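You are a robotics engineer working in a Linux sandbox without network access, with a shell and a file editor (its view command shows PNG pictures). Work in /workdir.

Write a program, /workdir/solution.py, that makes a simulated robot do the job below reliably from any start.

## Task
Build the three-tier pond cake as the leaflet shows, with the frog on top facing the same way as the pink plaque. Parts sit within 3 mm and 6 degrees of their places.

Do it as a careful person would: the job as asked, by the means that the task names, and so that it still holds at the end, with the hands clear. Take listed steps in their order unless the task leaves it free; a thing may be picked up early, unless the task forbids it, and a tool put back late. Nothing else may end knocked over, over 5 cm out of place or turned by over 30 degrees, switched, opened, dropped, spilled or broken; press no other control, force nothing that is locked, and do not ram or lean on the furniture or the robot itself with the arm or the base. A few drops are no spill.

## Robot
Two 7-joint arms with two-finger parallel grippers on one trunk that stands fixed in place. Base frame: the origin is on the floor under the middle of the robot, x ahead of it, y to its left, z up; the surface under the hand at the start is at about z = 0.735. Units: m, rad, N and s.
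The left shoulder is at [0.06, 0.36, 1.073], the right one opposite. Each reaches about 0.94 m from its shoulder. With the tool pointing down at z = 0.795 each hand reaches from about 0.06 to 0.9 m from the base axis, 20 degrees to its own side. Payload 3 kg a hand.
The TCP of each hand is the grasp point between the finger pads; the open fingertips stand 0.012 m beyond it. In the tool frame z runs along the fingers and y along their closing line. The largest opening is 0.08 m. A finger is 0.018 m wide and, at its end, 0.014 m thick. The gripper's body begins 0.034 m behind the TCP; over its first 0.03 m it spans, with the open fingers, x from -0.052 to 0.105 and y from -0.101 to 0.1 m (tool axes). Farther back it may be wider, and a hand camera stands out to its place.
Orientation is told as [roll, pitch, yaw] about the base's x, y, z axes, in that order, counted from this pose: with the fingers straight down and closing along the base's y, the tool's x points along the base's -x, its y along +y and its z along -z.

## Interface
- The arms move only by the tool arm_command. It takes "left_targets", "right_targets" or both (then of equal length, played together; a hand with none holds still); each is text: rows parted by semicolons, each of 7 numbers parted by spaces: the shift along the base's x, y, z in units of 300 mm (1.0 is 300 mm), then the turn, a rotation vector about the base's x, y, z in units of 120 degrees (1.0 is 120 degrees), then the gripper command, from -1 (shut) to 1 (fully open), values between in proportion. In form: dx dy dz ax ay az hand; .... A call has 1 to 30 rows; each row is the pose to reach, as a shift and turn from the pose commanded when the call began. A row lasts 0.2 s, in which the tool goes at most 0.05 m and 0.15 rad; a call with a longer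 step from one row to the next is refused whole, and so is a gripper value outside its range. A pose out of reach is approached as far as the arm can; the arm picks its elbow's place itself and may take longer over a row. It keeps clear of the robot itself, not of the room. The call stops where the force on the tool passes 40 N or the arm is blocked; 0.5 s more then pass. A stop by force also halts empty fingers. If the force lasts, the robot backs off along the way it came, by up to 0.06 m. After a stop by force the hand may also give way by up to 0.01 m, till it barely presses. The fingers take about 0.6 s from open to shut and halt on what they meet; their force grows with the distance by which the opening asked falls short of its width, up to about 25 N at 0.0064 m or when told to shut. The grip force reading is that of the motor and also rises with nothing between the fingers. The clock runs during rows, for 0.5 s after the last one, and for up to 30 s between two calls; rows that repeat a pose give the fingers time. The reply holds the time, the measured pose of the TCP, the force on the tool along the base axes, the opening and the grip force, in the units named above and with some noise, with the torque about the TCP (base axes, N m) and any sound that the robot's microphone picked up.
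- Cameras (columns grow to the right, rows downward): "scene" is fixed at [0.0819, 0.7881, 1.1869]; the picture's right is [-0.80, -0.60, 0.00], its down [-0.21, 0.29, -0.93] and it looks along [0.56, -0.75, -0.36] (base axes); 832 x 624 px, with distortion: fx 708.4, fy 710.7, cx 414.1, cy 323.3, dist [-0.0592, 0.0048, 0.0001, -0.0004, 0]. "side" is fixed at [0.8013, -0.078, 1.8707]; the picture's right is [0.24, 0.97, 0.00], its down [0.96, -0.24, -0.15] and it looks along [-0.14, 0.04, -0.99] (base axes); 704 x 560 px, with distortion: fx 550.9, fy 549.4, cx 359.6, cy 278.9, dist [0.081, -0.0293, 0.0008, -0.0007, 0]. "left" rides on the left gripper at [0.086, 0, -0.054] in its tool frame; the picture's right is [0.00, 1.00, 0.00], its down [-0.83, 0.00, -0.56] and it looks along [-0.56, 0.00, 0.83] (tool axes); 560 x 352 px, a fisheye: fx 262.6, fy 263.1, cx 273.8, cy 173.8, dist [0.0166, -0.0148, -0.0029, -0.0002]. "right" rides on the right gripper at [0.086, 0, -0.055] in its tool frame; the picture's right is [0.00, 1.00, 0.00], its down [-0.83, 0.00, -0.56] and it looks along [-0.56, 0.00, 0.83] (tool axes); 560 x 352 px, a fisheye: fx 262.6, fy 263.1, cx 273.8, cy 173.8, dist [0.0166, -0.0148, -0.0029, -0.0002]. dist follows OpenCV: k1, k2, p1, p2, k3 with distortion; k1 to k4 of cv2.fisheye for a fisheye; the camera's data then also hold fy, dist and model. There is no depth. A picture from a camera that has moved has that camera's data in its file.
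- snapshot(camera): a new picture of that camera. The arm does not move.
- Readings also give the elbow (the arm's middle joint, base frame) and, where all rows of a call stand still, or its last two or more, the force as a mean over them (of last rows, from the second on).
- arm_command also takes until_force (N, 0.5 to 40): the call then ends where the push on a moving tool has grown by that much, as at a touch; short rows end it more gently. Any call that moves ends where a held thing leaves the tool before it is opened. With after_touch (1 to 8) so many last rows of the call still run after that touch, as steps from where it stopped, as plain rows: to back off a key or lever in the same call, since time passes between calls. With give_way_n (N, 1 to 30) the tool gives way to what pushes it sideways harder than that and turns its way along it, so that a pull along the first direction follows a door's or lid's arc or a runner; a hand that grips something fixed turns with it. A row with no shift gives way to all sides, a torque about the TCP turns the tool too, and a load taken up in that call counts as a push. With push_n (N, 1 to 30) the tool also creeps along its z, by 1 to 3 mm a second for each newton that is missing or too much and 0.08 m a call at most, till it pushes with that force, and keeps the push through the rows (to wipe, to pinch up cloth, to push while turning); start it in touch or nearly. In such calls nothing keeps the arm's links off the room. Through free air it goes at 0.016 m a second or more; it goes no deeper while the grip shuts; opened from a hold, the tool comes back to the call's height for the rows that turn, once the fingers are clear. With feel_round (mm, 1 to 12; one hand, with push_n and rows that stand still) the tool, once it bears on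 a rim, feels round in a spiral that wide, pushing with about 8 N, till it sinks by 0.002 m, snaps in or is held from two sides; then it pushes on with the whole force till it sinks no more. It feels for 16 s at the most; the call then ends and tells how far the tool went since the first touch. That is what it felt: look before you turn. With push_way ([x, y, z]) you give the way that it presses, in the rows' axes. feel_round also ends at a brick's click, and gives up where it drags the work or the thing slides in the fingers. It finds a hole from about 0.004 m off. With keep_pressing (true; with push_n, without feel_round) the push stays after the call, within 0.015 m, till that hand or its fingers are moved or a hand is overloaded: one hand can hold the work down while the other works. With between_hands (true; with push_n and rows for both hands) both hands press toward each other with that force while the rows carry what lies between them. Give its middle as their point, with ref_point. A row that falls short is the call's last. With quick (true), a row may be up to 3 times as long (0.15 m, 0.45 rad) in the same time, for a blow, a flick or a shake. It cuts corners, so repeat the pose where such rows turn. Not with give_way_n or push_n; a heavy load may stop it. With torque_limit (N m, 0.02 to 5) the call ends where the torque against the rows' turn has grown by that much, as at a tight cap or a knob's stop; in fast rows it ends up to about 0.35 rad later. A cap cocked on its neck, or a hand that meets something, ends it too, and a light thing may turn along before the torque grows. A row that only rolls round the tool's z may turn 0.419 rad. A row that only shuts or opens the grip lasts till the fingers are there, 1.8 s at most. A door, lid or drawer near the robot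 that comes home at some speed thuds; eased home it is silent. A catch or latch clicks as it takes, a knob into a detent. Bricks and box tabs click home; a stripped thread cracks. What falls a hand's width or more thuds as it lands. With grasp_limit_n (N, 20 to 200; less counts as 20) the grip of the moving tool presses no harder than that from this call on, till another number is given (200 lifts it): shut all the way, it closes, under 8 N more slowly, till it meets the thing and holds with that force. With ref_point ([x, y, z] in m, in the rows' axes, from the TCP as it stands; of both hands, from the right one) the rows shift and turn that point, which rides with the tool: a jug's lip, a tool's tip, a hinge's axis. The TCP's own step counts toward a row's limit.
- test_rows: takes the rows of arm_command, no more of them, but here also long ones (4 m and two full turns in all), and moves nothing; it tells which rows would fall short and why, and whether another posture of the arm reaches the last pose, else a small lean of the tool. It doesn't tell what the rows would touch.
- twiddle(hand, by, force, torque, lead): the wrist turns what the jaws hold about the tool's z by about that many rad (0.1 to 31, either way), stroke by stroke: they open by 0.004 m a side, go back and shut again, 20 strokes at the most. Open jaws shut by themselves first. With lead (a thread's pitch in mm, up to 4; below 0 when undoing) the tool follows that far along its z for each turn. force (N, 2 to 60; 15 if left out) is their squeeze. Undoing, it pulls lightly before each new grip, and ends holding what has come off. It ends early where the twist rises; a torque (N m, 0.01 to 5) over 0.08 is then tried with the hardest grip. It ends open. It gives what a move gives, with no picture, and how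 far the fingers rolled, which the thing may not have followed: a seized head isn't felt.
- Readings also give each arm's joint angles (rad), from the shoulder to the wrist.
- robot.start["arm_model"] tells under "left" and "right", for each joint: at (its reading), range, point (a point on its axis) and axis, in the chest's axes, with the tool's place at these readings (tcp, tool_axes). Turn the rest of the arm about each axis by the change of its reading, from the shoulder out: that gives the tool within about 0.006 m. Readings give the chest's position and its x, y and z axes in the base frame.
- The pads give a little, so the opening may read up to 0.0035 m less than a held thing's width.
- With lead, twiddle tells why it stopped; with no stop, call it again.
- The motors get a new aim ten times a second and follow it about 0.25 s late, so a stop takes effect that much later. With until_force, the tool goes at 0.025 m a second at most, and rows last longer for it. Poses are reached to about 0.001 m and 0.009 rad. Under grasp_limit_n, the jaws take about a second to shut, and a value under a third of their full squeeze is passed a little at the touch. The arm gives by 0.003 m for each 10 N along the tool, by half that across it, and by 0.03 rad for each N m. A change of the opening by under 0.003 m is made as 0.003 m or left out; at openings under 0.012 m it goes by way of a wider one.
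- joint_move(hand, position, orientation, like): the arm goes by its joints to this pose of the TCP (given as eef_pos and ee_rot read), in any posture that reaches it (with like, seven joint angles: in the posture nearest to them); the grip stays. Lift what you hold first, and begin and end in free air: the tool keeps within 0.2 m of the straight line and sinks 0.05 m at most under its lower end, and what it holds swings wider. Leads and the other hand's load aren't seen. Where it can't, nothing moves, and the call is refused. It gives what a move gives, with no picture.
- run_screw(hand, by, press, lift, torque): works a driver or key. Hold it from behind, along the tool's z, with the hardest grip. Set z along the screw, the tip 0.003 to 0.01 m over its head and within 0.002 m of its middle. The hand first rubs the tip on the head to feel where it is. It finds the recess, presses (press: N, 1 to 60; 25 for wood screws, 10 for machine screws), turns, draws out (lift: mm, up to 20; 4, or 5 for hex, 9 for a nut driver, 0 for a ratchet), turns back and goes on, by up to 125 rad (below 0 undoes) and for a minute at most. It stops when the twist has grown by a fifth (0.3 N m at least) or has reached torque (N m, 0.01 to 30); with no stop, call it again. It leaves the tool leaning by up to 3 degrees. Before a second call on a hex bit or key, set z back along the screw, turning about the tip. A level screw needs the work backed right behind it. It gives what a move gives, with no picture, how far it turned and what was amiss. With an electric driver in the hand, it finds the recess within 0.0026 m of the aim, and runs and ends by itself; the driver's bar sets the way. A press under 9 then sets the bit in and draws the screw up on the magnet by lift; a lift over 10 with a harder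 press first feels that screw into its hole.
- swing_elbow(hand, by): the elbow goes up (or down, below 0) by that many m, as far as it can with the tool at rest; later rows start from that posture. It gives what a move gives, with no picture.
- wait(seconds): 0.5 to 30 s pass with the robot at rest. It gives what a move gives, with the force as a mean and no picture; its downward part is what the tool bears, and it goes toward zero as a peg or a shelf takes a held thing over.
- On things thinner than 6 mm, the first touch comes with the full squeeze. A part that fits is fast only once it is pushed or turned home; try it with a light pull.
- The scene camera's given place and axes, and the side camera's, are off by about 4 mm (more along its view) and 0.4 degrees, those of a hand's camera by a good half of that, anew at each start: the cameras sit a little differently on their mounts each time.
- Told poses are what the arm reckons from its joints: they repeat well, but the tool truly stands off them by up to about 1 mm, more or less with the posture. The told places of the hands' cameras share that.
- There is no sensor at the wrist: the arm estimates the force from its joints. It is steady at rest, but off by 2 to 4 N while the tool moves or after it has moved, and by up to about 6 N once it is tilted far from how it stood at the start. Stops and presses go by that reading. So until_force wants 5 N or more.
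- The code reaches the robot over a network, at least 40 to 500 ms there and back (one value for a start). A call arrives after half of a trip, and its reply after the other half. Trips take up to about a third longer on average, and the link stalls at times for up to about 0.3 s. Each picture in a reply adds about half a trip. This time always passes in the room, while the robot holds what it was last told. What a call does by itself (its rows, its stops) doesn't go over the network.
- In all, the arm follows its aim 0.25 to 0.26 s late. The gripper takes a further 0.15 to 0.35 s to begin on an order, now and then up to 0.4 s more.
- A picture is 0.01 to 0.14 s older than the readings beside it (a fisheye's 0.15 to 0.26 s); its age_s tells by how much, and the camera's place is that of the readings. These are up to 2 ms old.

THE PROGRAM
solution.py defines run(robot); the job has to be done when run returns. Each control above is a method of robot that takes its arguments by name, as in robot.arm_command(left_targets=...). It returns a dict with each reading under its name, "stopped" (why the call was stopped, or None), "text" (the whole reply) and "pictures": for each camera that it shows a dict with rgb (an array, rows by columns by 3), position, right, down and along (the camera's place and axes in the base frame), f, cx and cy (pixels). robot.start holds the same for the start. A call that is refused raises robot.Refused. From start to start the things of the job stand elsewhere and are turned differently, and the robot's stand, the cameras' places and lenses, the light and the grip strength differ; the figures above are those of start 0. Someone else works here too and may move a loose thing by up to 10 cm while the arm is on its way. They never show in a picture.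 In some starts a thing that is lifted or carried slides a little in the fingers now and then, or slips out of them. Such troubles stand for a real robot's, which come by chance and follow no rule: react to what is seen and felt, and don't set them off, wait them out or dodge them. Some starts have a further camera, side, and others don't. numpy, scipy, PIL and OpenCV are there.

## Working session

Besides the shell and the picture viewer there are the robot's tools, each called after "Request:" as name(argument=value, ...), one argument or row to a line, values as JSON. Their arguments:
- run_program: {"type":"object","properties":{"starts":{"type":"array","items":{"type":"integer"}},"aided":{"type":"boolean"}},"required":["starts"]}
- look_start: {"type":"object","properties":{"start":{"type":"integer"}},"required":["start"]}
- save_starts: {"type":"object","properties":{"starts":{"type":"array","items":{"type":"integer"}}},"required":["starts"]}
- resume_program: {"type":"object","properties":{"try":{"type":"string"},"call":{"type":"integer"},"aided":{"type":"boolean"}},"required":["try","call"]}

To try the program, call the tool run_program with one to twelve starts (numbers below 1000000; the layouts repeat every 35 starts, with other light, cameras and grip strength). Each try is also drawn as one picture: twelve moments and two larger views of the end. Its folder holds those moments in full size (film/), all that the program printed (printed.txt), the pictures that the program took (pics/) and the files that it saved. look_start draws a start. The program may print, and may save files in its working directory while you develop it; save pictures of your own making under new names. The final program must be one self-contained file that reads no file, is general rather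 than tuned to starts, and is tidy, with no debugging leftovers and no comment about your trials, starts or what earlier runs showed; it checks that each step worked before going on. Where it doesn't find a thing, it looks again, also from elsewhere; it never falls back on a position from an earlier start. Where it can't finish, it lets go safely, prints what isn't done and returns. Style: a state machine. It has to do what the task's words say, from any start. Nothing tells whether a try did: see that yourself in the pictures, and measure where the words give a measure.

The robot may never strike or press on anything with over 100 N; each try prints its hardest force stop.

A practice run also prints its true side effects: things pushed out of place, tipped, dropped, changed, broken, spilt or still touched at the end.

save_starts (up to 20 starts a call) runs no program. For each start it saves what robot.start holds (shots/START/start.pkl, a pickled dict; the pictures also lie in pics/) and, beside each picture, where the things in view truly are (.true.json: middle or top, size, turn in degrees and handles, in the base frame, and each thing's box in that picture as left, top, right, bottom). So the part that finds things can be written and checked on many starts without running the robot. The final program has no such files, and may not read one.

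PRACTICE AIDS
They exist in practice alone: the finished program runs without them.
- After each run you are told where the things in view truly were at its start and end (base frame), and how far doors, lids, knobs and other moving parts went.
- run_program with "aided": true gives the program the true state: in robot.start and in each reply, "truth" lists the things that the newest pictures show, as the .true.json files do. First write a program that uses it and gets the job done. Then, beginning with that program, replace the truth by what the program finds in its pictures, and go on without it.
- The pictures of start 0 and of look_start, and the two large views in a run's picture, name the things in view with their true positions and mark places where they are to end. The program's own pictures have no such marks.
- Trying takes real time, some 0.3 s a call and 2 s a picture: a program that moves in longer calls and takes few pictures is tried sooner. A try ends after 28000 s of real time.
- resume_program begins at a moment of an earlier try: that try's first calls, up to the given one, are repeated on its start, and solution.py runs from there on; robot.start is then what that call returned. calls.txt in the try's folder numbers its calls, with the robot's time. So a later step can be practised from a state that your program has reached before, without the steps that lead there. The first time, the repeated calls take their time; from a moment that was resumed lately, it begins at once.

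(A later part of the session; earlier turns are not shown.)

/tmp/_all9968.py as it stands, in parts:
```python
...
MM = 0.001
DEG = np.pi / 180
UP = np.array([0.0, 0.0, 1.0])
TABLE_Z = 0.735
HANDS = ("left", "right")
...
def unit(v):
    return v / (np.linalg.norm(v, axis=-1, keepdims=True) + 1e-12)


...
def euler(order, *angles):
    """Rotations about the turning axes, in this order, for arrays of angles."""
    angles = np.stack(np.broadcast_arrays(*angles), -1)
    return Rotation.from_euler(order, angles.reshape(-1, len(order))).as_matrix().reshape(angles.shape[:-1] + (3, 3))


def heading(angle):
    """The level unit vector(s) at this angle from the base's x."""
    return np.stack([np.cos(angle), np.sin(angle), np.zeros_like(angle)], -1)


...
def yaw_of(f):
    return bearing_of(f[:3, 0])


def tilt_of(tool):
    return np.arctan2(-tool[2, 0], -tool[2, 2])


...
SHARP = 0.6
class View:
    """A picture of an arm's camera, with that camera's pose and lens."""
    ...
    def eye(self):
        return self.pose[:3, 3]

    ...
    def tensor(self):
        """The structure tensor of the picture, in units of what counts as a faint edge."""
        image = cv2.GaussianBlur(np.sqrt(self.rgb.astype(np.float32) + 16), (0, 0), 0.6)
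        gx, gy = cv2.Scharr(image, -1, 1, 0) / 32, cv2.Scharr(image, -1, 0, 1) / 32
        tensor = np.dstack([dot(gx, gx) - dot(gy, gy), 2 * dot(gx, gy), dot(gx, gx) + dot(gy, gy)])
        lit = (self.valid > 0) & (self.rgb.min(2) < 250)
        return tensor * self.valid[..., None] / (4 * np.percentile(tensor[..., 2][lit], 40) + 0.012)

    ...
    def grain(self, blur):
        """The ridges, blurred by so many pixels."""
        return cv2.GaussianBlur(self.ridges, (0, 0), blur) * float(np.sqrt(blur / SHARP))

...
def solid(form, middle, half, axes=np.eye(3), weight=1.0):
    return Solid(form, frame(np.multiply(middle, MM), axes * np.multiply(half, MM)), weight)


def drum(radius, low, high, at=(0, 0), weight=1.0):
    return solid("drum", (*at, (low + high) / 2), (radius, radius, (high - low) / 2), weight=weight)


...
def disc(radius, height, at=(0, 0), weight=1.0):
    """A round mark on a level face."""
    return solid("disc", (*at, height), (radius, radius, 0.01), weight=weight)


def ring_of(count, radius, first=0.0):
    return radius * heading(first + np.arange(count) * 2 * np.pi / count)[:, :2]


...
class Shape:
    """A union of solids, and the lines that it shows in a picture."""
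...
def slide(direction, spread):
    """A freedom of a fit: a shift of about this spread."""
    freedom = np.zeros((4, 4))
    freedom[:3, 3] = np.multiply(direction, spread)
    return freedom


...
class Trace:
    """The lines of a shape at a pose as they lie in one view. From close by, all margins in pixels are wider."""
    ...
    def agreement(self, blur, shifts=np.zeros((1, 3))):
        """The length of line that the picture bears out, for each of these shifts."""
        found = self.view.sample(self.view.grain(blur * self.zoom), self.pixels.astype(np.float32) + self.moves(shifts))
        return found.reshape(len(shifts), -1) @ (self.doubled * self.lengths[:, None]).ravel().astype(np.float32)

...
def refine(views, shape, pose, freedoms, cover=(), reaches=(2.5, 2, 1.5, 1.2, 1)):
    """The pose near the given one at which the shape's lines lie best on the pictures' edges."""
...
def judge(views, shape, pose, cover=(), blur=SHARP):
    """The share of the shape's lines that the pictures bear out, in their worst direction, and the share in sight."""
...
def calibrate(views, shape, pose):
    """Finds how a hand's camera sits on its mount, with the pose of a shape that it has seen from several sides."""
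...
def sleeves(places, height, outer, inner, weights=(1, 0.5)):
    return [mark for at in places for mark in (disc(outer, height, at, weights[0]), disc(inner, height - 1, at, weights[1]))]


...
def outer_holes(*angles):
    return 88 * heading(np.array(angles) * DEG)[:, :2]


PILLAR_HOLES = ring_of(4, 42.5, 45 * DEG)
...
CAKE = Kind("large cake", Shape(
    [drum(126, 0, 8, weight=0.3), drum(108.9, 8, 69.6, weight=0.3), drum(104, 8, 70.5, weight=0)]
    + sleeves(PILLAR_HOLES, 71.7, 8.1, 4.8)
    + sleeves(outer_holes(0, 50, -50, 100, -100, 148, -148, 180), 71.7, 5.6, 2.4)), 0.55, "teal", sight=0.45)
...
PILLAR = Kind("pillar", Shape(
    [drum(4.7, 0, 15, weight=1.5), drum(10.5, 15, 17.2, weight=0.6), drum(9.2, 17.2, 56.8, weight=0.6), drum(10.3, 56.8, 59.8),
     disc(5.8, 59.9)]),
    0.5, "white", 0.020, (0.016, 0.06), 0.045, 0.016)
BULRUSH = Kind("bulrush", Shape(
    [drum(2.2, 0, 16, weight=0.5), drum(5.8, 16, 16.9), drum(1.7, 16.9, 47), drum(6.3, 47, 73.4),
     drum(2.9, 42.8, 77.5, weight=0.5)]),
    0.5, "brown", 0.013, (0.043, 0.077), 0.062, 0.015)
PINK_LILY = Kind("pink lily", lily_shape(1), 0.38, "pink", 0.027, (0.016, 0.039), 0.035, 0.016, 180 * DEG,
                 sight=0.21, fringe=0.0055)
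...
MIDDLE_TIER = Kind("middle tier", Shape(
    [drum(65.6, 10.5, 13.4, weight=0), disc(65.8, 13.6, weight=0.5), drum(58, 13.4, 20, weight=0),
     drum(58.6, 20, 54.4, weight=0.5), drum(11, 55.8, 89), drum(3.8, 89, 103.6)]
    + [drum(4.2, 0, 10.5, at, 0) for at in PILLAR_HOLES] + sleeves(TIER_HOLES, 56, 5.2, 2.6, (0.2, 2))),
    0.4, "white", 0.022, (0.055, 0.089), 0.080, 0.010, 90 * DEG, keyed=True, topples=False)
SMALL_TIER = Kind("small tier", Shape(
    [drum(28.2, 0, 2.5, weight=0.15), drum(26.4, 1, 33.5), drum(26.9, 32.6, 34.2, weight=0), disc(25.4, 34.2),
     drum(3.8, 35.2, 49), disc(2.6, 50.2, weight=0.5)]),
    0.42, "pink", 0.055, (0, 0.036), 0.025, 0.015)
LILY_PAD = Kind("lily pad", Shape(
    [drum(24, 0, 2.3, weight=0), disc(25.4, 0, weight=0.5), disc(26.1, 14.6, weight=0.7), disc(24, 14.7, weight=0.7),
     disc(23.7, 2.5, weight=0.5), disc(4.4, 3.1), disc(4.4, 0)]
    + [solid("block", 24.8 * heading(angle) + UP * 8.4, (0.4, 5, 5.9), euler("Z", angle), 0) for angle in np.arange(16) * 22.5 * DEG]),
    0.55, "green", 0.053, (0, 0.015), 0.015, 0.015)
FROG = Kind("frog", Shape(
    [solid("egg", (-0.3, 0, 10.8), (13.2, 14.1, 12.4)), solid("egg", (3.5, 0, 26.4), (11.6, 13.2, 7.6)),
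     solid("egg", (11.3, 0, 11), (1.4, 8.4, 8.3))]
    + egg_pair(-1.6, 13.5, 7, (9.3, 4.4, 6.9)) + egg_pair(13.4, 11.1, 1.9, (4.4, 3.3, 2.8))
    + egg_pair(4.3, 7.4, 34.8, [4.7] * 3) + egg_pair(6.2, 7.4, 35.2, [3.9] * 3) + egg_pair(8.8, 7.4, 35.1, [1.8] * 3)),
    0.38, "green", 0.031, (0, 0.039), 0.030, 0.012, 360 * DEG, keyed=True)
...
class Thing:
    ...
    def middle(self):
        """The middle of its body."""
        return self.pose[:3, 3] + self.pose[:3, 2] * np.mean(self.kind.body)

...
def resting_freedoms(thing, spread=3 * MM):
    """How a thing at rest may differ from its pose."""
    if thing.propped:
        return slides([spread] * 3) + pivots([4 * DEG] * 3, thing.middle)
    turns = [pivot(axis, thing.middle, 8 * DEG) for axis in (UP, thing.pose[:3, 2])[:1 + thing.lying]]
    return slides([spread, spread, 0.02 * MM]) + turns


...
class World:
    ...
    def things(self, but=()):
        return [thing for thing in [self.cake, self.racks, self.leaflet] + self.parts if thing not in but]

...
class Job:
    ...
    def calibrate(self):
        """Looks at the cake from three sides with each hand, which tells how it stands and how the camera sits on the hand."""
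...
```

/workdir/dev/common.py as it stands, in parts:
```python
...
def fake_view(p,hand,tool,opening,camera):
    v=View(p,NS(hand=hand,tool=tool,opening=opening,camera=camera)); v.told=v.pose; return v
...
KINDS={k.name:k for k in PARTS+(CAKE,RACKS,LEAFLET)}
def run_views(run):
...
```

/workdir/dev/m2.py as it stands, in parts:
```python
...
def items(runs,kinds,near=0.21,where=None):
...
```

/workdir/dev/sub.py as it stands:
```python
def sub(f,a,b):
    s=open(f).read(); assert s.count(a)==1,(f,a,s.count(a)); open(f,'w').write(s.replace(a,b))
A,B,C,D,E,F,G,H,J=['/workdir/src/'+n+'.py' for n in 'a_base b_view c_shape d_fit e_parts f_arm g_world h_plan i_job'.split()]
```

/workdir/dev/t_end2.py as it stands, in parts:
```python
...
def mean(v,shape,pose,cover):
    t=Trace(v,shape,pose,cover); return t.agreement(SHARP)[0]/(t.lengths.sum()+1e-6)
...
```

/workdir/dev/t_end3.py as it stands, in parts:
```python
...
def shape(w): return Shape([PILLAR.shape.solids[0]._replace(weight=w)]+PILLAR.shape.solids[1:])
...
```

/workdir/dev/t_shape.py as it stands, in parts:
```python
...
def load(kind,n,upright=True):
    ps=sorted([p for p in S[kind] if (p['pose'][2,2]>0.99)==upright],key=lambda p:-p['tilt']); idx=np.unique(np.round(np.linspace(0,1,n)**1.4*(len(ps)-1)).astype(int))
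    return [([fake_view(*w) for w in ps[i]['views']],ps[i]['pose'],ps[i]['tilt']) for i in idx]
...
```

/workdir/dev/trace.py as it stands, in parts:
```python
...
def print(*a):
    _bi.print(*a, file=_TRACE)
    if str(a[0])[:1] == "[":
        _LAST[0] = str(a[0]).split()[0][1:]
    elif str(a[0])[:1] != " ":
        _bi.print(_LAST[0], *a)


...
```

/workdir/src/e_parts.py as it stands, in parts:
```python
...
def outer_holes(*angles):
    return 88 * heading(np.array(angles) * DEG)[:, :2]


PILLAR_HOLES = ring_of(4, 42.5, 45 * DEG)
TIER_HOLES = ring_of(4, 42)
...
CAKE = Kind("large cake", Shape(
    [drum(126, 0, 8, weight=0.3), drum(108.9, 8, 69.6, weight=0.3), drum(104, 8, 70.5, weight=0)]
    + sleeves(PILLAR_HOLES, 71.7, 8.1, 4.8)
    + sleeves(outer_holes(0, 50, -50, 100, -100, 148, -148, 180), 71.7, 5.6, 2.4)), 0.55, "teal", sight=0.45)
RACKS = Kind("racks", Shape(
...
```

```bash
cd /workdir; cat dev/t_shape.py
```

```text
from common import *
import functools
View.tensor=property(functools.lru_cache(80)(View.tensor.fget.__wrapped__)); View.grain=functools.lru_cache(200)(View.grain.__wrapped__)
S=pickle.load(open('/tmp/pairs.pkl','rb'))
def load(kind,n,upright=True):
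    ps=sorted([p for p in S[kind] if (p['pose'][2,2]>0.99)==upright],key=lambda p:-p['tilt']); idx=np.unique(np.round(np.linspace(0,1,n)**1.4*(len(ps)-1)).astype(int))
    return [([fake_view(*w) for w in ps[i]['views']],ps[i]['pose'],ps[i]['tilt']) for i in idx]
def score(K,pairs,sh,show=False):
    tot=[];out=[];bias=[]
    for views,pose,t in pairs:
        fr=resting_freedoms(Thing(K,pose)); po=refine(views,sh,pose,fr,reaches=(2.5,1.5,1))
        tr=[Trace(v,sh,po) for v in views]; tot.append(np.mean([x.agreement(SHARP)[0]/x.lengths.sum() for x in tr]))
        if show:
            one=[refine([v],sh,search([v],sh,[po],square(0.004,0.001),1.2)[0][1],fr) for v in views]
            out.append(f"{t}: "+' '.join(f"{judge([v],sh,o).quality:.2f}" for v,o in zip(views,one))+f" {np.linalg.norm((one[0]-one[1])[:3,3])*1000:.1f}")
    if show: print(' | '.join(out))
    return np.mean(tot)
def tune(K,pairs,shape,P,steps=(0.5,0.25)):
    print('old',score(K,pairs,K.shape,True)); best=score(K,pairs,shape(P))
    for step in steps:
        for k in P:
            for d in (step,-step):
                while (s:=score(K,pairs,shape({**P,k:P[k]+d})))>best+1e-4: best=s; P[k]=round(P[k]+d,2)
    print(P,best); score(K,pairs,shape(P),True)
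if __name__=='__main__':
  if 's' in sys.argv[1]:
    tune(SMALL_TIER,load('small tier',13),lambda p:Shape([drum(p['br'],0,p['bh'],weight=0.15),drum(p['r'],p['bh'],p['z1']),drum(p['r']-1.6,p['z1'],p['z2'],weight=0),disc(p['r2'],p['z2']+0.1,weight=0.6),drum(p['pr'],p['z2'],p['z3']),disc(2.6,p['z4'],weight=0.5)]),
      dict(br=28.5,bh=3.5,r=26.8,z1=33,z2=35.5,r2=25,pr=3.8,z3=48.2,z4=50.4),(0.6,0.4,0.2))
  if 'm' in sys.argv[1]:
    tune(MIDDLE_TIER,load('middle tier',13),lambda p:Shape([drum(p['br'],p['b0'],p['b1'],weight=0.3),drum(p['r'],p['b1'],p['z1'],weight=0.5),drum(p['r']-4,p['z1'],p['z2'],weight=0),drum(p['cr'],p['z2'],p['z3']),drum(3.8,p['z3'],p['z4'])]+[drum(4.2,0,10.5,at,0) for at in PILLAR_HOLES]+[m for at in TIER_HOLES for m in (disc(p['so'],p['sz'],at,0.2),disc(p['si'],p['sz2'],at,2))]),
      dict(br=66.6,b0=10.5,b1=14,r=58.8,z1=54,z2=55,cr=11,z3=89.2,z4=104.6,so=5.2,sz=56.3,si=2.4,sz2=55.3),(0.6,0.4,0.2))
```

```bash
cd /workdir; export OPENBLAS_NUM_THREADS=1; cat > dev/t_scale.py <<'E'
from common import *
import collections
def scaled(shape,s,z=1): return Shape([x._replace(map=np.diag([s,s,z,1])@x.map) for x in shape.solids])
S=float(sys.argv[1]); cake=scaled(CAKE.shape,S)
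P=collections.defaultdict(list); mounts=[]
for run in [r for r in sorted(os.listdir('/workdir/runs')) if r[:3] in('022','023')]:
    V,L=run_views(run); pose=next(v.things[0].pose for v in V.values() if v.tag[0]=='survey'); M={}
    for h in HANDS:
        vs=[v for v in V.values() if v.tag[0]=='calibrate' and v.hand==h]
        for v in vs: v.pose=v.told
        _,M[h]=calibrate(vs,cake,pose); mounts.append(M[h][:3,3]*1000)
    cs=sorted(V)
    for a,b in zip(cs,cs[1:]):
        u,v=V[a],V[b]
        if u.tag[0]=='approach' and v.tag[0]=='grasp' and v.part.upright and abs(v.part.pose[2,3]-TABLE_Z)<0.001 and v.eye[2]>v.part.middle[2]+0.04:
            P[v.part.kind.name].append(([(w.picture,w.hand,w.tool,w.opening,np.linalg.inv(w.tool)@w.told@M[w.hand]) for w in (u,v)],v.part.pose))
print('mount mean',np.mean(mounts,0).round(2),'median',np.median(mounts,0).round(2),'sd',np.std(mounts,0).round(2))
pickle.dump(dict(P),open(f'/tmp/pairs_{sys.argv[1]}.pkl','wb'))
for name,ps in P.items():
    K=KINDS[name]; ps=ps[::max(1,len(ps)//14)]; res=collections.defaultdict(list); bias=[]
    shapes={(s,z):scaled(K.shape,s,z) for s,z in [(0.99,1),(1,1),(1.01,1),(1.02,1),(1.03,1),(1.01,0.99),(1.01,1.01),(1.01,1.02)]}
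    for ws,pose in ps:
        vs=[fake_view(*w) for w in ws]; fr=resting_freedoms(Thing(K,pose))
        for key,sh in shapes.items():
            po=refine(vs,sh,pose,fr,reaches=(2.5,1.5,1)); res[key].append(np.mean([t.agreement(SHARP)[0]/t.lengths.sum() for t in (Trace(v,sh,po) for v in vs)]))
        one=[refine([v],K.shape,pose,fr) for v in vs]; bias.append((one[1]-one[0])[:3,3]@heading(yaw_of(vs[1].tool)+np.pi)*1000)
    print(f'{name:12}',len(ps),'bias %.2f sd %.2f'%(np.mean(bias),np.std(bias)),*[f'{k}:{np.mean(v):.3f}' for k,v in res.items()])
E
(python dev/t_scale.py 1.0 > /tmp/s0.txt & python dev/t_scale.py 1.0105 > /tmp/s1.txt; wait); cat /tmp/s0.txt /tmp/s1.txt
```

```text
mount mean [0.49 0.51 2.3 ] median [0.82 0.15 2.03] sd [1.61 1.28 2.78]
pillar       15 bias -0.30 sd 0.44 (0.99, 1):0.903 (1, 1):0.921 (1.01, 1):0.920 (1.02, 1):0.899 (1.03, 1):0.860 (1.01, 0.99):0.926 (1.01, 1.01):0.847 (1.01, 1.02):0.743
pink lily    15 bias -0.60 sd 0.56 (0.99, 1):0.654 (1, 1):0.656 (1.01, 1):0.646 (1.02, 1):0.624 (1.03, 1):0.592 (1.01, 0.99):0.672 (1.01, 1.01):0.616 (1.01, 1.02):0.586
yellow lily  16 bias -0.19 sd 0.51 (0.99, 1):0.690 (1, 1):0.690 (1.01, 1):0.677 (1.02, 1):0.651 (1.03, 1):0.616 (1.01, 0.99):0.693 (1.01, 1.01):0.658 (1.01, 1.02):0.635
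middle tier  14 bias 0.13 sd 0.37 (0.99, 1):0.873 (1, 1):0.987 (1.01, 1):0.906 (1.02, 1):0.684 (1.03, 1):0.443 (1.01, 0.99):0.946 (1.01, 1.01):0.790 (1.01, 1.02):0.662
white lily   15 bias -0.46 sd 0.38 (0.99, 1):0.517 (1, 1):0.526 (1.01, 1):0.530 (1.02, 1):0.529 (1.03, 1):0.521 (1.01, 0.99):0.544 (1.01, 1.01):0.512 (1.01, 1.02):0.491
small tier   15 bias -0.49 sd 0.41 (0.99, 1):0.914 (1, 1):0.971 (1.01, 1):0.941 (1.02, 1):0.830 (1.03, 1):0.676 (1.01, 0.99):0.981 (1.01, 1.01):0.874 (1.01, 1.02):0.806
lily pad     18 bias -0.18 sd 0.35 (0.99, 1):1.066 (1, 1):1.078 (1.01, 1):0.965 (1.02, 1):0.789 (1.03, 1):0.653 (1.01, 0.99):0.988 (1.01, 1.01):0.940 (1.01, 1.02):0.915
frog         16 bias -0.48 sd 0.28 (0.99, 1):0.740 (1, 1):0.737 (1.01, 1):0.716 (1.02, 1):0.677 (1.03, 1):0.626 (1.01, 0.99):0.738 (1.01, 1.01):0.687 (1.01, 1.02):0.650
mount mean [0.5  0.92 0.49] median [0.82 0.56 0.22] sd [1.63 1.29 2.81]
pillar       15 bias 0.47 sd 0.48 (0.99, 1):0.745 (1, 1):0.790 (1.01, 1):0.824 (1.02, 1):0.843 (1.03, 1):0.844 (1.01, 0.99):0.677 (1.01, 1.01):0.903 (1.01, 1.02):0.926
pink lily    15 bias 0.11 sd 0.39 (0.99, 1):0.679 (1, 1):0.698 (1.01, 1):0.706 (1.02, 1):0.701 (1.03, 1):0.683 (1.01, 0.99):0.694 (1.01, 1.01):0.705 (1.01, 1.02):0.694
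yellow lily  16 bias 0.32 sd 0.39 (0.99, 1):0.669 (1, 1):0.687 (1.01, 1):0.695 (1.02, 1):0.691 (1.03, 1):0.672 (1.01, 0.99):0.682 (1.01, 1.01):0.701 (1.01, 1.02):0.699
middle tier  14 bias 0.10 sd 0.33 (0.99, 1):0.526 (1, 1):0.718 (1.01, 1):0.898 (1.02, 1):0.932 (1.03, 1):0.752 (1.01, 0.99):0.789 (1.01, 1.01):0.968 (1.01, 1.02):0.975
white lily   15 bias 0.19 sd 0.27 (0.99, 1):0.515 (1, 1):0.531 (1.01, 1):0.546 (1.02, 1):0.554 (1.03, 1):0.555 (1.01, 0.99):0.527 (1.01, 1.01):0.554 (1.01, 1.02):0.555
small tier   15 bias 0.16 sd 0.35 (0.99, 1):0.599 (1, 1):0.757 (1.01, 1):0.914 (1.02, 1):1.001 (1.03, 1):0.968 (1.01, 0.99):0.820 (1.01, 1.01):0.979 (1.01, 1.02):1.014
lily pad     18 bias 0.24 sd 0.26 (0.99, 1):0.816 (1, 1):0.979 (1.01, 1):1.087 (1.02, 1):1.062 (1.03, 1):0.848 (1.01, 0.99):1.075 (1.01, 1.01):1.095 (1.01, 1.02):1.098
frog         16 bias 0.12 sd 0.33 (0.99, 1):0.693 (1, 1):0.734 (1.01, 1):0.758 (1.02, 1):0.759 (1.03, 1):0.737 (1.01, 0.99):0.732 (1.01, 1.01):0.770 (1.01, 1.02):0.763
```

```bash
cd /workdir; ls shots | head -40 | tr '\n' ' '; python - <<'E'
import json,glob
seen={}
for f in glob.glob('/workdir/shots/*/pics/*.true.json')+glob.glob('/workdir/shots/*/*.true.json'):
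    d=json.load(open(f))
    for t in (d if isinstance(d,list) else d.get('things',[])):
        seen.setdefault(t.get('name'),[]).append(t)
for k,v in seen.items():
    print(k,len(v),{tuple(t['size']) for t in v if 'size' in t}.__repr__()[:150], {a:b for a,b in v[0].items() if a not in('size','name')})
E
```

```text
0 1 10 11 12 13 14 15 16 17 18 19 2 20 21 22 23 24 25 26 27 28 29 3 30 31 32 33 34 4 5 6 7 8 9 large show cake 140 {(0.254, 0.254, 0.072)} {'centre': [0.685, 0.02, 0.771], 'yaw': -90.0, 'tilt': 0, 'foot_top_z': [0.735, 0.807], 'box': [279, 257, 385, 363]}
cake pillar 560 {(0.02, 0.02, 0.061)} {'centre': [0.707, 0.344, 0.765], 'yaw': 106.0, 'tilt': 0, 'foot_top_z': [0.735, 0.796], 'box': [426, 403, 438, 413]}
middle cake tier 140 {(0.134, 0.134, 0.105)} {'centre': [0.811, 0.248, 0.787], 'yaw': 176.0, 'tilt': 0, 'foot_top_z': [0.735, 0.84], 'box': [340, 385, 398, 444]}
small cake tier 140 {(0.055, 0.055, 0.051)} {'centre': [0.907, 0.395, 0.76], 'yaw': -171.0, 'tilt': 0, 'foot_top_z': [0.735, 0.786], 'box': [377, 477, 402, 505]}
lily pad 140 {(0.053, 0.053, 0.015)} {'centre': [0.474, 0.227, 0.742], 'yaw': -9.0, 'tilt': 0, 'foot_top_z': [0.735, 0.75], 'box': [444, 296, 463, 312]}
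sugar frog 140 {(0.032, 0.03, 0.039)} {'centre': [0.517, -0.125, 0.754], 'yaw': 43.0, 'tilt': 0, 'foot_top_z': [0.735, 0.774], 'box': [327, 212, 340, 227]}
white sugar lily 420 {(0.022, 0.022, 0.037)} {'centre': [0.566, -0.33, 0.753], 'yaw': -72.0, 'tilt': 0, 'foot_top_z': [0.735, 0.772], 'box': [251, 171, 264, 184]}
pink sugar lily 280 {(0.027, 0.027, 0.039)} {'centre': [0.48, -0.027, 0.755], 'yaw': -168.0, 'tilt': 0, 'foot_top_z': [0.735, 0.774], 'box': [367, 224, 382, 240]}
yellow sugar lily 280 {(0.027, 0.027, 0.039)} {'centre': [0.559, -0.236, 0.755], 'yaw': -146.0, 'tilt': 0, 'foot_top_z': [0.735, 0.774], 'box': [280, 192, 295, 208]}
```

```bash
cd /workdir; export OPENBLAS_NUM_THREADS=1; rm -rf /tmp/src_ctx_c; cp -r src /tmp/src_ctx_c; cat > dev/t_cake2.py <<'E'
from common import *
import functools
View.tensor=property(functools.lru_cache(120)(View.tensor.fget.__wrapped__)); View.grain=functools.lru_cache(300)(View.grain.__wrapped__)
def cake(p):
    return Shape([drum(p['br'], 0, p['bh'], weight=0.3), drum(p['R'], p['bh'], p['H'], weight=0.3), drum(105, 8, 70.5, weight=0)]
    + [m for at in ring_of(4,p['rp'],45*DEG) for m in (disc(p['po'],p['zp'],at),disc(p['pi'],p['zp']-1,at,0.5))]
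    + [m for at in outer_holes(0, 50, -50, 100, -100, 148, -148, 180)*89/88 for m in (disc(p['oo'],72,at),disc(p['oi'],71,at,0.5))])
P=dict(br=127,bh=8,R=110,H=69.8,rp=43,zp=72,po=8.2,pi=4.8,oo=5.6,oi=2.4)
sets=[]
for run in [r for r in sorted(os.listdir('/workdir/runs')) if r[:3] in('023','022')]:
    V,L=run_views(run); pose=next(v.things[0].pose for v in V.values() if v.tag[0]=='survey')
    for h in HANDS: sets.append([[v for v in V.values() if v.tag[0]=='calibrate' and v.hand==h],pose])
def recal():
    sh=cake(P); M=[]
    for s in sets:
        for v in s[0]: v.pose=v.told
        s[1],m=calibrate(s[0],sh,s[1]); M.append(m[:3,3]*1000)
    print('mount',np.mean(M,0).round(2),np.median(M,0).round(2),np.std(M,0).round(2))
def score(P):
    sh=cake(P); return np.mean([t.agreement(SHARP)[0]/t.lengths.sum() for vs,pose in sets[::2]+sets[1::4] for t in (Trace(v,sh,pose) for v in vs)])
for step in (0.4,0.2,0.1):
    recal(); best=score(P)
    for k in P:
        for d in (step,-step):
            while (s:=score({**P,k:P[k]+d}))>best+1e-4: best=s; P[k]=round(P[k]+d,2)
    print(P,best)
recal()
E
time python dev/t_cake2.py
```

```text
mount [0.5  1.12 0.23] [ 0.83  0.78 -0.04] [1.63 1.29 2.81]
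{'br': 127, 'bh': 8, 'R': 110, 'H': 69.8, 'rp': 43, 'zp': 72, 'po': 8.2, 'pi': 4.8, 'oo': 6.0, 'oi': 2.4} 1.439013475130832
mount [0.51 1.14 0.22] [ 0.86  0.78 -0.05] [1.63 1.28 2.81]
{'br': 127, 'bh': 8, 'R': 110, 'H': 69.8, 'rp': 43, 'zp': 72, 'po': 8.2, 'pi': 5.0, 'oo': 5.8, 'oi': 2.4} 1.4546111924390945
mount [0.5  1.12 0.22] [ 0.83  0.77 -0.05] [1.63 1.28 2.81]
{'br': 127, 'bh': 8, 'R': 110, 'H': 69.8, 'rp': 43, 'zp': 72, 'po': 8.2, 'pi': 5.0, 'oo': 5.8, 'oi': 2.3} 1.4549736468462358
mount [0.5  1.12 0.22] [ 0.83  0.77 -0.05] [1.63 1.28 2.81]
real	0m58.618s
user	0m58.764s
sys	0m0.723s
```

```bash
cd /workdir; export OPENBLAS_NUM_THREADS=1; PYTHONPATH=dev python - <<'E'
from sub import *
sub(E,'''    [drum(126, 0, 8, weight=0.3), drum(108.9, 8, 69.6, weight=0.3), drum(104, 8, 70.5, weight=0)]
    + sleeves(PILLAR_HOLES, 71.7, 8.1, 4.8)
    + sleeves(outer_holes(0, 50, -50, 100, -100, 148, -148, 180), 71.7, 5.6, 2.4))''','''    [drum(127, 0, 8, weight=0.3), drum(110, 8, 69.8, weight=0.3), drum(105, 8, 70.5, weight=0)]
    + sleeves(PILLAR_HOLES, 72, 8.2, 5)
    + sleeves(outer_holes(0, 50, -50, 100, -100, 148, -148, 180), 72, 5.8, 2.3))''')
sub(E,'return 88 * heading','return 89 * heading')
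sub(E,'ring_of(4, 42.5, 45 * DEG)','ring_of(4, 43, 45 * DEG)')
E
cat > dev/t_pairs.py <<'E'
from common import *
import collections
P=collections.defaultdict(list); SV=[]
for run in [r for r in sorted(os.listdir('/workdir/runs')) if r[:3] in sys.argv[1:]]:
    try: V,L=run_views(run); pose=next(v.things[0].pose for v in V.values() if v.tag[0]=='survey')
    except Exception: continue
    M={}
    for h in HANDS:
        vs=[v for v in V.values() if v.tag[0]=='calibrate' and v.hand==h]
        for v in vs: v.pose=v.told
        pose,M[h]=calibrate(vs,CAKE.shape,pose)
    pack=lambda w:(w.picture,w.hand,w.tool,w.opening,np.linalg.inv(w.tool)@w.told@M[w.hand])
    cs=sorted(V)
    for a,b in zip(cs,cs[1:]):
        u,v=V[a],V[b]
        if u.tag[0]=='approach' and v.tag[0]=='grasp' and v.part:
            P[v.part.kind.name].append(dict(views=[pack(u),pack(v)],pose=v.part.pose,tilt=round(tilt_of(v.tool)/DEG),run=run,call=b))
        if v.tag[0]=='verify' and v.part and run[:3] in('022','023'):
            P['verify'].append(dict(views=[pack(v)],things=[(t.kind.name,t.pose) for t in v.things],part=v.things.index(v.part),run=run,call=b))
    if run[:3]=='023':
        last=next(v for v in V.values() if v.tag[0]=='approach')
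        P['survey'].append(dict(views=[pack(v) for v in V.values() if v.tag[0]=='survey' and v.call<last.call],things=[(t.kind.name,t.pose) for t in last.things],run=run))
pickle.dump(dict(P),open('/tmp/pairs.pkl','wb')); print({k:len(v) for k,v in P.items()})
E
time python dev/t_pairs.py 019 020 021 022 023; ls -la /tmp/pairs.pkl; free -g | head -2
```

```text
{'pillar': 169, 'bulrush': 119, 'pink lily': 130, 'yellow lily': 77, 'middle tier': 36, 'white lily': 161, 'small tier': 36, 'lily pad': 37, 'frog': 33, 'verify': 324, 'survey': 8}
-rw-r--r-- 1 agent agent 1217784246 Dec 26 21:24 /tmp/pairs.pkl
               total        used        free      shared  buff/cache   available
Mem:               3           0           2           0           1           3
real	1m16.951s
user	1m13.924s
sys	0m2.749s
```

```bash
cd /workdir; export OPENBLAS_NUM_THREADS=1; python - <<'E'
import pickle
P=pickle.load(open('/tmp/pairs.pkl','rb'))
for k,v in P.items(): pickle.dump(v,open('/tmp/pairs_%s.pkl'%k.replace(' ','_'),'wb'))
E
rm /tmp/pairs.pkl /tmp/pairs_1.0*.pkl; cat > dev/t_shape2.py <<'E'
from common import *
import functools
View.tensor=property(functools.lru_cache(70)(View.tensor.fget.__wrapped__)); View.grain=functools.lru_cache(140)(View.grain.__wrapped__)
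def load(kind,n,lying=0):
    S=pickle.load(open('/tmp/pairs_%s.pkl'%kind.replace(' ','_'),'rb'))
    ps=sorted([p for p in S if p['pose'][2,2]>0.99 and (p['pose'][2,3]<0.7355 or kind=='bulrush' and abs(p['pose'][2,3]-0.741)<0.0006)],key=lambda p:-abs(p['tilt'])); idx=np.unique(np.round(np.linspace(0,1,n)**1.5*(len(ps)-1)).astype(int))
    ps=[ps[i] for i in idx]+[p for p in S if abs(p['pose'][2,2])<0.05 and p['pose'][2,3]<0.75][:lying]
    return [[[fake_view(*w) for w in p['views']],p['pose'],p['tilt']] for p in ps]
def freedoms(K,pose):
    T=Thing(K,pose); return resting_freedoms(T)+([slide(UP,1*MM)] if T.lying else [])
def score(K,pairs,sh,show=False):
    tot=[];bias=[];q=[]
    for pr in pairs:
        views,pose,t=pr; fr=freedoms(K,pose); po=refine(views,sh,pose,fr,reaches=(2.5,1.5,1) if show else (1.5,1))
        tr=[Trace(v,sh,po) for v in views]; tot.append(np.mean([x.agreement(SHARP)[0]/x.lengths.sum() for x in tr]))
        if show:
            pr[1]=po; one=[refine([v],sh,po,fr) for v in views]; q.append([judge([v],sh,o).quality for v,o in zip(views,one)])
            bias.append((one[1]-one[0])[:3,3]@heading(yaw_of(views[1].tool)+np.pi)*1000)
    if show: print('   score %.3f'%np.mean(tot),'q',np.median(q,0).round(2),np.min(q,0).round(2),'bias %.2f sd %.2f'%(np.median(bias),np.std(bias)),flush=True)
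    return np.mean(tot)
def tune(K,pairs,shape,P,steps=(0.4,0.2,0.1),unit={}):
    print(K.name,len(pairs)); score(K,pairs,K.shape,True)
    for step in steps:
        score(K,pairs,shape(P),True); best=score(K,pairs,shape(P))
        for k in P:
            for d in (step*unit.get(k,1),-step*unit.get(k,1)):
                while (s:=score(K,pairs,shape({**P,k:P[k]+d})))>best+3e-4: best=s; P[k]=round(P[k]+d,3)
    print(P); score(K,pairs,shape(P),True)
def scaled(shape,s,z=1): return Shape([x._replace(map=np.diag([s,s,z,1])@x.map) for x in shape.solids])
def lily(p):
    s=p['s']
    petals=[solid("egg",(*(radius*s*heading(angle))[:2],p['z0']+height*s),(p['pl']*s,p['pw']*s,1.1),euler("ZY",angle,-rise*DEG))
        for count,first,radius,height,rise in ((10,0,p['r1'],p['h1'],p['a1']),(8,0,p['r2'],p['h2'],p['a2']),(6,17,p['r3'],p['h3'],p['a3'])) for angle in (first+np.arange(count)*360/count)*DEG]
    b=p['b']*s
    return Shape([drum(2.2,0,16),drum(b-p['e'],16,18,weight=0),disc(b-p['e'],16,weight=0.5),drum(b,p['b0'],p['b1'],weight=0.7),solid("egg",(0,0,p['cz']),np.array([3.2,3.2,2.3])*s)]+petals)
a=sys.argv[1]
if 'p' in a: tune(PILLAR,load('pillar',20,8),lambda p:Shape([drum(p['pr'],0,p['z0'],weight=1.5),drum(p['fr'],p['z0'],p['z1'],weight=0.6),drum(p['r'],p['z1'],p['z2'],weight=0.6),drum(p['tr'],p['z2'],p['z3']),disc(p['hr'],p['z3']+0.1)]),
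    dict(pr=4.7,z0=15.6,fr=10.7,z1=17.8,r=9.4,z2=58,tr=10.5,z3=61,hr=5.9))
if 'b' in a: tune(BULRUSH,load('bulrush',24,4),lambda p:Shape([drum(2.2,0,p['z0'],weight=0.5),drum(p['cr'],p['z0'],p['z1']),drum(p['sr'],p['z1'],p['z2']),drum(p['r'],p['z2'],p['z3']),drum(p['er'],p['z4'],p['z5'],weight=0.5)]),
    dict(z0=16.2,cr=5.9,z1=17.2,sr=1.7,z2=47.8,r=6.4,z3=74.6,er=2.9,z4=43.6,z5=78.7))
if 's' in a: tune(SMALL_TIER,load('small tier',16),lambda p:Shape([drum(p['br'],0,p['bh'],weight=0.15),drum(p['r'],p['z0'],p['z1']),drum(p['r']+0.5,p['z2']-1.6,p['z2'],weight=0),disc(p['r2'],p['z2']),drum(p['pr'],p['z2']+1,p['z3']),disc(2.6,p['z4'],weight=0.5)]),
    dict(br=28.7,bh=2.5,r=26.9,z0=1,z1=34.2,z2=34.9,r2=25.9,pr=3.9,z3=50,z4=51.2))
if 'm' in a: tune(MIDDLE_TIER,load('middle tier',16),lambda p:Shape([drum(p['br']-0.2,10.5,p['b1']-0.2,weight=0),disc(p['br'],p['b1'],weight=0.5),drum(p['r']-0.6,13.4,20,weight=0),drum(p['r'],p['z0'],p['z1'],weight=0.5),drum(p['cr'],p['z2'],p['z3']),drum(3.8,p['z3'],p['z4'])]+[drum(4.2,0,10.5,at,0) for at in PILLAR_HOLES]+[m for at in ring_of(4,p['hr']) for m in (disc(p['so'],p['sz'],at,0.2),disc(p['si'],p['sz']-1,at,2))]),
    dict(br=66.8,b1=13.8,r=59.5,z0=20,z1=55.2,cr=11.2,z2=56.7,z3=90.3,z4=105,hr=42.7,so=5.3,sz=56.8,si=2.6))
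if 'd' in a: tune(LILY_PAD,load('lily pad',16),lambda p:Shape([drum(p['ri'],0,2.3,weight=0),disc(p['r0'],0,weight=0.5),disc(p['ro'],p['h'],weight=0.7),disc(p['ri'],p['h']+0.1,weight=0.7),disc(p['rf'],p['f'],weight=0.5),disc(p['hr'],p['hz']),disc(p['hr'],0)]+[solid("block",(p['ri']+0.8)*heading(angle)+UP*(p['h']-6.2),(0.4,5,5.9),euler("Z",angle),0) for angle in np.arange(16)*22.5*DEG]),
    dict(ri=24.3,r0=25.7,ro=26.4,h=14.8,rf=24,f=2.5,hr=4.5,hz=3.1))
if 'f' in a: tune(FROG,load('frog',18,3),lambda p:scaled(FROG.shape,p['s'],p['z']),dict(s=1.015,z=1.01),unit=dict(s=0.025,z=0.025))
L=dict(z0=25.5,pl=8.9,pw=3.4,r1=11,h1=3.5,a1=31,r2=8.2,h2=6,a2=54,r3=4.4,h3=7.4,a3=72,b=12.8,e=2.2,b0=17.8,b1=25.4,cz=32)
if 'l' in a: tune(PINK_LILY,load('pink lily',12,5)+load('yellow lily',9,1),lambda p:lily({**p,'s':1}),dict(L),(0.4,0.2),dict(a1=8,a2=8,a3=8))
E
(python dev/t_shape2.py pbsf > /tmp/s0.txt 2>&1 & python dev/t_shape2.py mdl > /tmp/s1.txt 2>&1; wait); cat /tmp/s0.txt /tmp/s1.txt
```

```text
pillar 28
   score 0.695 q [0.77 0.76] [0.18 0.19] bias 0.33 sd 0.57
   score 0.925 q [0.85 0.9 ] [0.61 0.45] bias 0.27 sd 0.33
   score 0.942 q [0.85 0.91] [0.64 0.55] bias 0.26 sd 0.41
   score 0.949 q [0.87 0.93] [0.61 0.6 ] bias 0.25 sd 0.32
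{'pr': 5.0, 'z0': 15.9, 'fr': 10.7, 'z1': 18.9, 'r': 9.3, 'z2': 58, 'tr': 10.5, 'z3': 61, 'hr': 5.8}
   score 0.953 q [0.87 0.94] [0.63 0.64] bias 0.21 sd 0.25
bulrush 28
   score 1.011 q [0.9  0.74] [0.5  0.59] bias 0.24 sd 0.41
   score 1.049 q [0.96 0.89] [0.51 0.65] bias 0.07 sd 0.41
   score 1.104 q [1.02 0.96] [0.52 0.71] bias 0.14 sd 0.37
Traceback (most recent call last):
  File "/workdir/dev/t_shape2.py", line 39, in <module>
    if 'b' in a: tune(BULRUSH,load('bulrush',24,4),lambda p:Shape([drum(2.2,0,p['z0'],weight=0.5),drum(p['cr'],p['z0'],p['z1']),drum(p['sr'],p['z1'],p['z2']),drum(p['r'],p['z2'],p['z3']),drum(p['er'],p['z4'],p['z5'],weight=0.5)]),
                 ~~~~^^^^^^^^^^^^^^^^^^^^^^^^^^^^^^^^^^^^^^^^^^^^^^^^^^^^^^^^^^^^^^^^^^^^^^^^^^^^^^^^^^^^^^^^^^^^^^^^^^^^^^^^^^^^^^^^^^^^^^^^^^^^^^^^^^^^^^^^^^^^^^^^^^^^^^^^^^^^^^^^^^^^^^^^^^^^^^^^^^^^^^^^^^^^^^^^^^^^^^^^^^^^^^^^^
  File "/workdir/dev/t_shape2.py", line 27, in tune
    while (s:=score(K,pairs,shape({**P,k:P[k]+d})))>best+3e-4: best=s; P[k]=round(P[k]+d,3)
                            ~~~~~^^^^^^^^^^^^^^^^
  File "/workdir/dev/t_shape2.py", line 39, in <lambda>
    if 'b' in a: tune(BULRUSH,load('bulrush',24,4),lambda p:Shape([drum(2.2,0,p['z0'],weight=0.5),drum(p['cr'],p['z0'],p['z1']),drum(p['sr'],p['z1'],p['z2']),drum(p['r'],p['z2'],p['z3']),drum(p['er'],p['z4'],p['z5'],weight=0.5)]),
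                                                            ~~~~~^^^^^^^^^^^^^^^^^^^^^^^^^^^^^^^^^^^^^^^^^^^^^^^^^^^^^^^^^^^^^^^^^^^^^^^^^^^^^^^^^^^^^^^^^^^^^^^^^^^^^^^^^^^^^^^^^^^^^^^^^^^^^^^^^^^^^^^^^^^^^^^^^^^^^^^^^^^^^^^^^^^^
  File "/tmp/_all10085.py", line 277, in __init__
    self.unmaps = np.linalg.inv(self.maps)
                  ~~~~~~~~~~~~~^^^^^^^^^^^
numpy.linalg.LinAlgError: Singular matrix
middle tier 16
   score 0.630 q [0.62 0.67] [0.46 0.57] bias -0.05 sd 0.31
   score 0.966 q [0.91 0.98] [0.8  0.85] bias 0.14 sd 0.34
   score 0.972 q [0.92 0.98] [0.83 0.85] bias 0.13 sd 0.35
   score 0.976 q [0.91 0.99] [0.82 0.87] bias 0.13 sd 0.35
{'br': 66.8, 'b1': 13.8, 'r': 59.4, 'z0': 20, 'z1': 55.0, 'cr': 11.2, 'z2': 56.7, 'z3': 90.5, 'z4': 105.4, 'hr': 42.7, 'so': 5.5, 'sz': 56.8, 'si': 2.6}
   score 0.981 q [0.92 0.99] [0.84 0.86] bias 0.12 sd 0.35
lily pad 16
   score 0.920 q [0.89 0.8 ] [0.75 0.69] bias 0.29 sd 0.22
   score 1.093 q [1.12 1.04] [0.83 0.86] bias 0.36 sd 0.18
   score 1.183 q [1.19 1.14] [0.85 0.93] bias 0.25 sd 0.16
   score 1.188 q [1.2  1.14] [0.85 0.93] bias 0.26 sd 0.16
{'ri': 24.2, 'r0': 23.7, 'ro': 26.4, 'h': 15.3, 'rf': 24.1, 'f': 3.3, 'hr': 4.4, 'hz': 3.5}
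   score 1.197 q [1.22 1.15] [0.88 0.94] bias 0.22 sd 0.16
pink lily 27
   score 0.704 q [0.64 0.76] [0.39 0.14] bias 0.25 sd 0.44
   score 0.723 q [0.64 0.77] [0.42 0.14] bias 0.24 sd 0.41
   score 0.727 q [0.64 0.77] [0.41 0.14] bias 0.22 sd 0.41
{'z0': 25.7, 'pl': 8.9, 'pw': 3.6, 'r1': 11, 'h1': 3.5, 'a1': 31, 'r2': 8.0, 'h2': 5.8, 'a2': 54, 'r3': 4.4, 'h3': 7.4, 'a3': 72, 'b': 12.8, 'e': 2.2, 'b0': 18.4, 'b1': 25.6, 'cz': 32}
   score 0.738 q [0.64 0.78] [0.46 0.14] bias 0.21 sd 0.36
```

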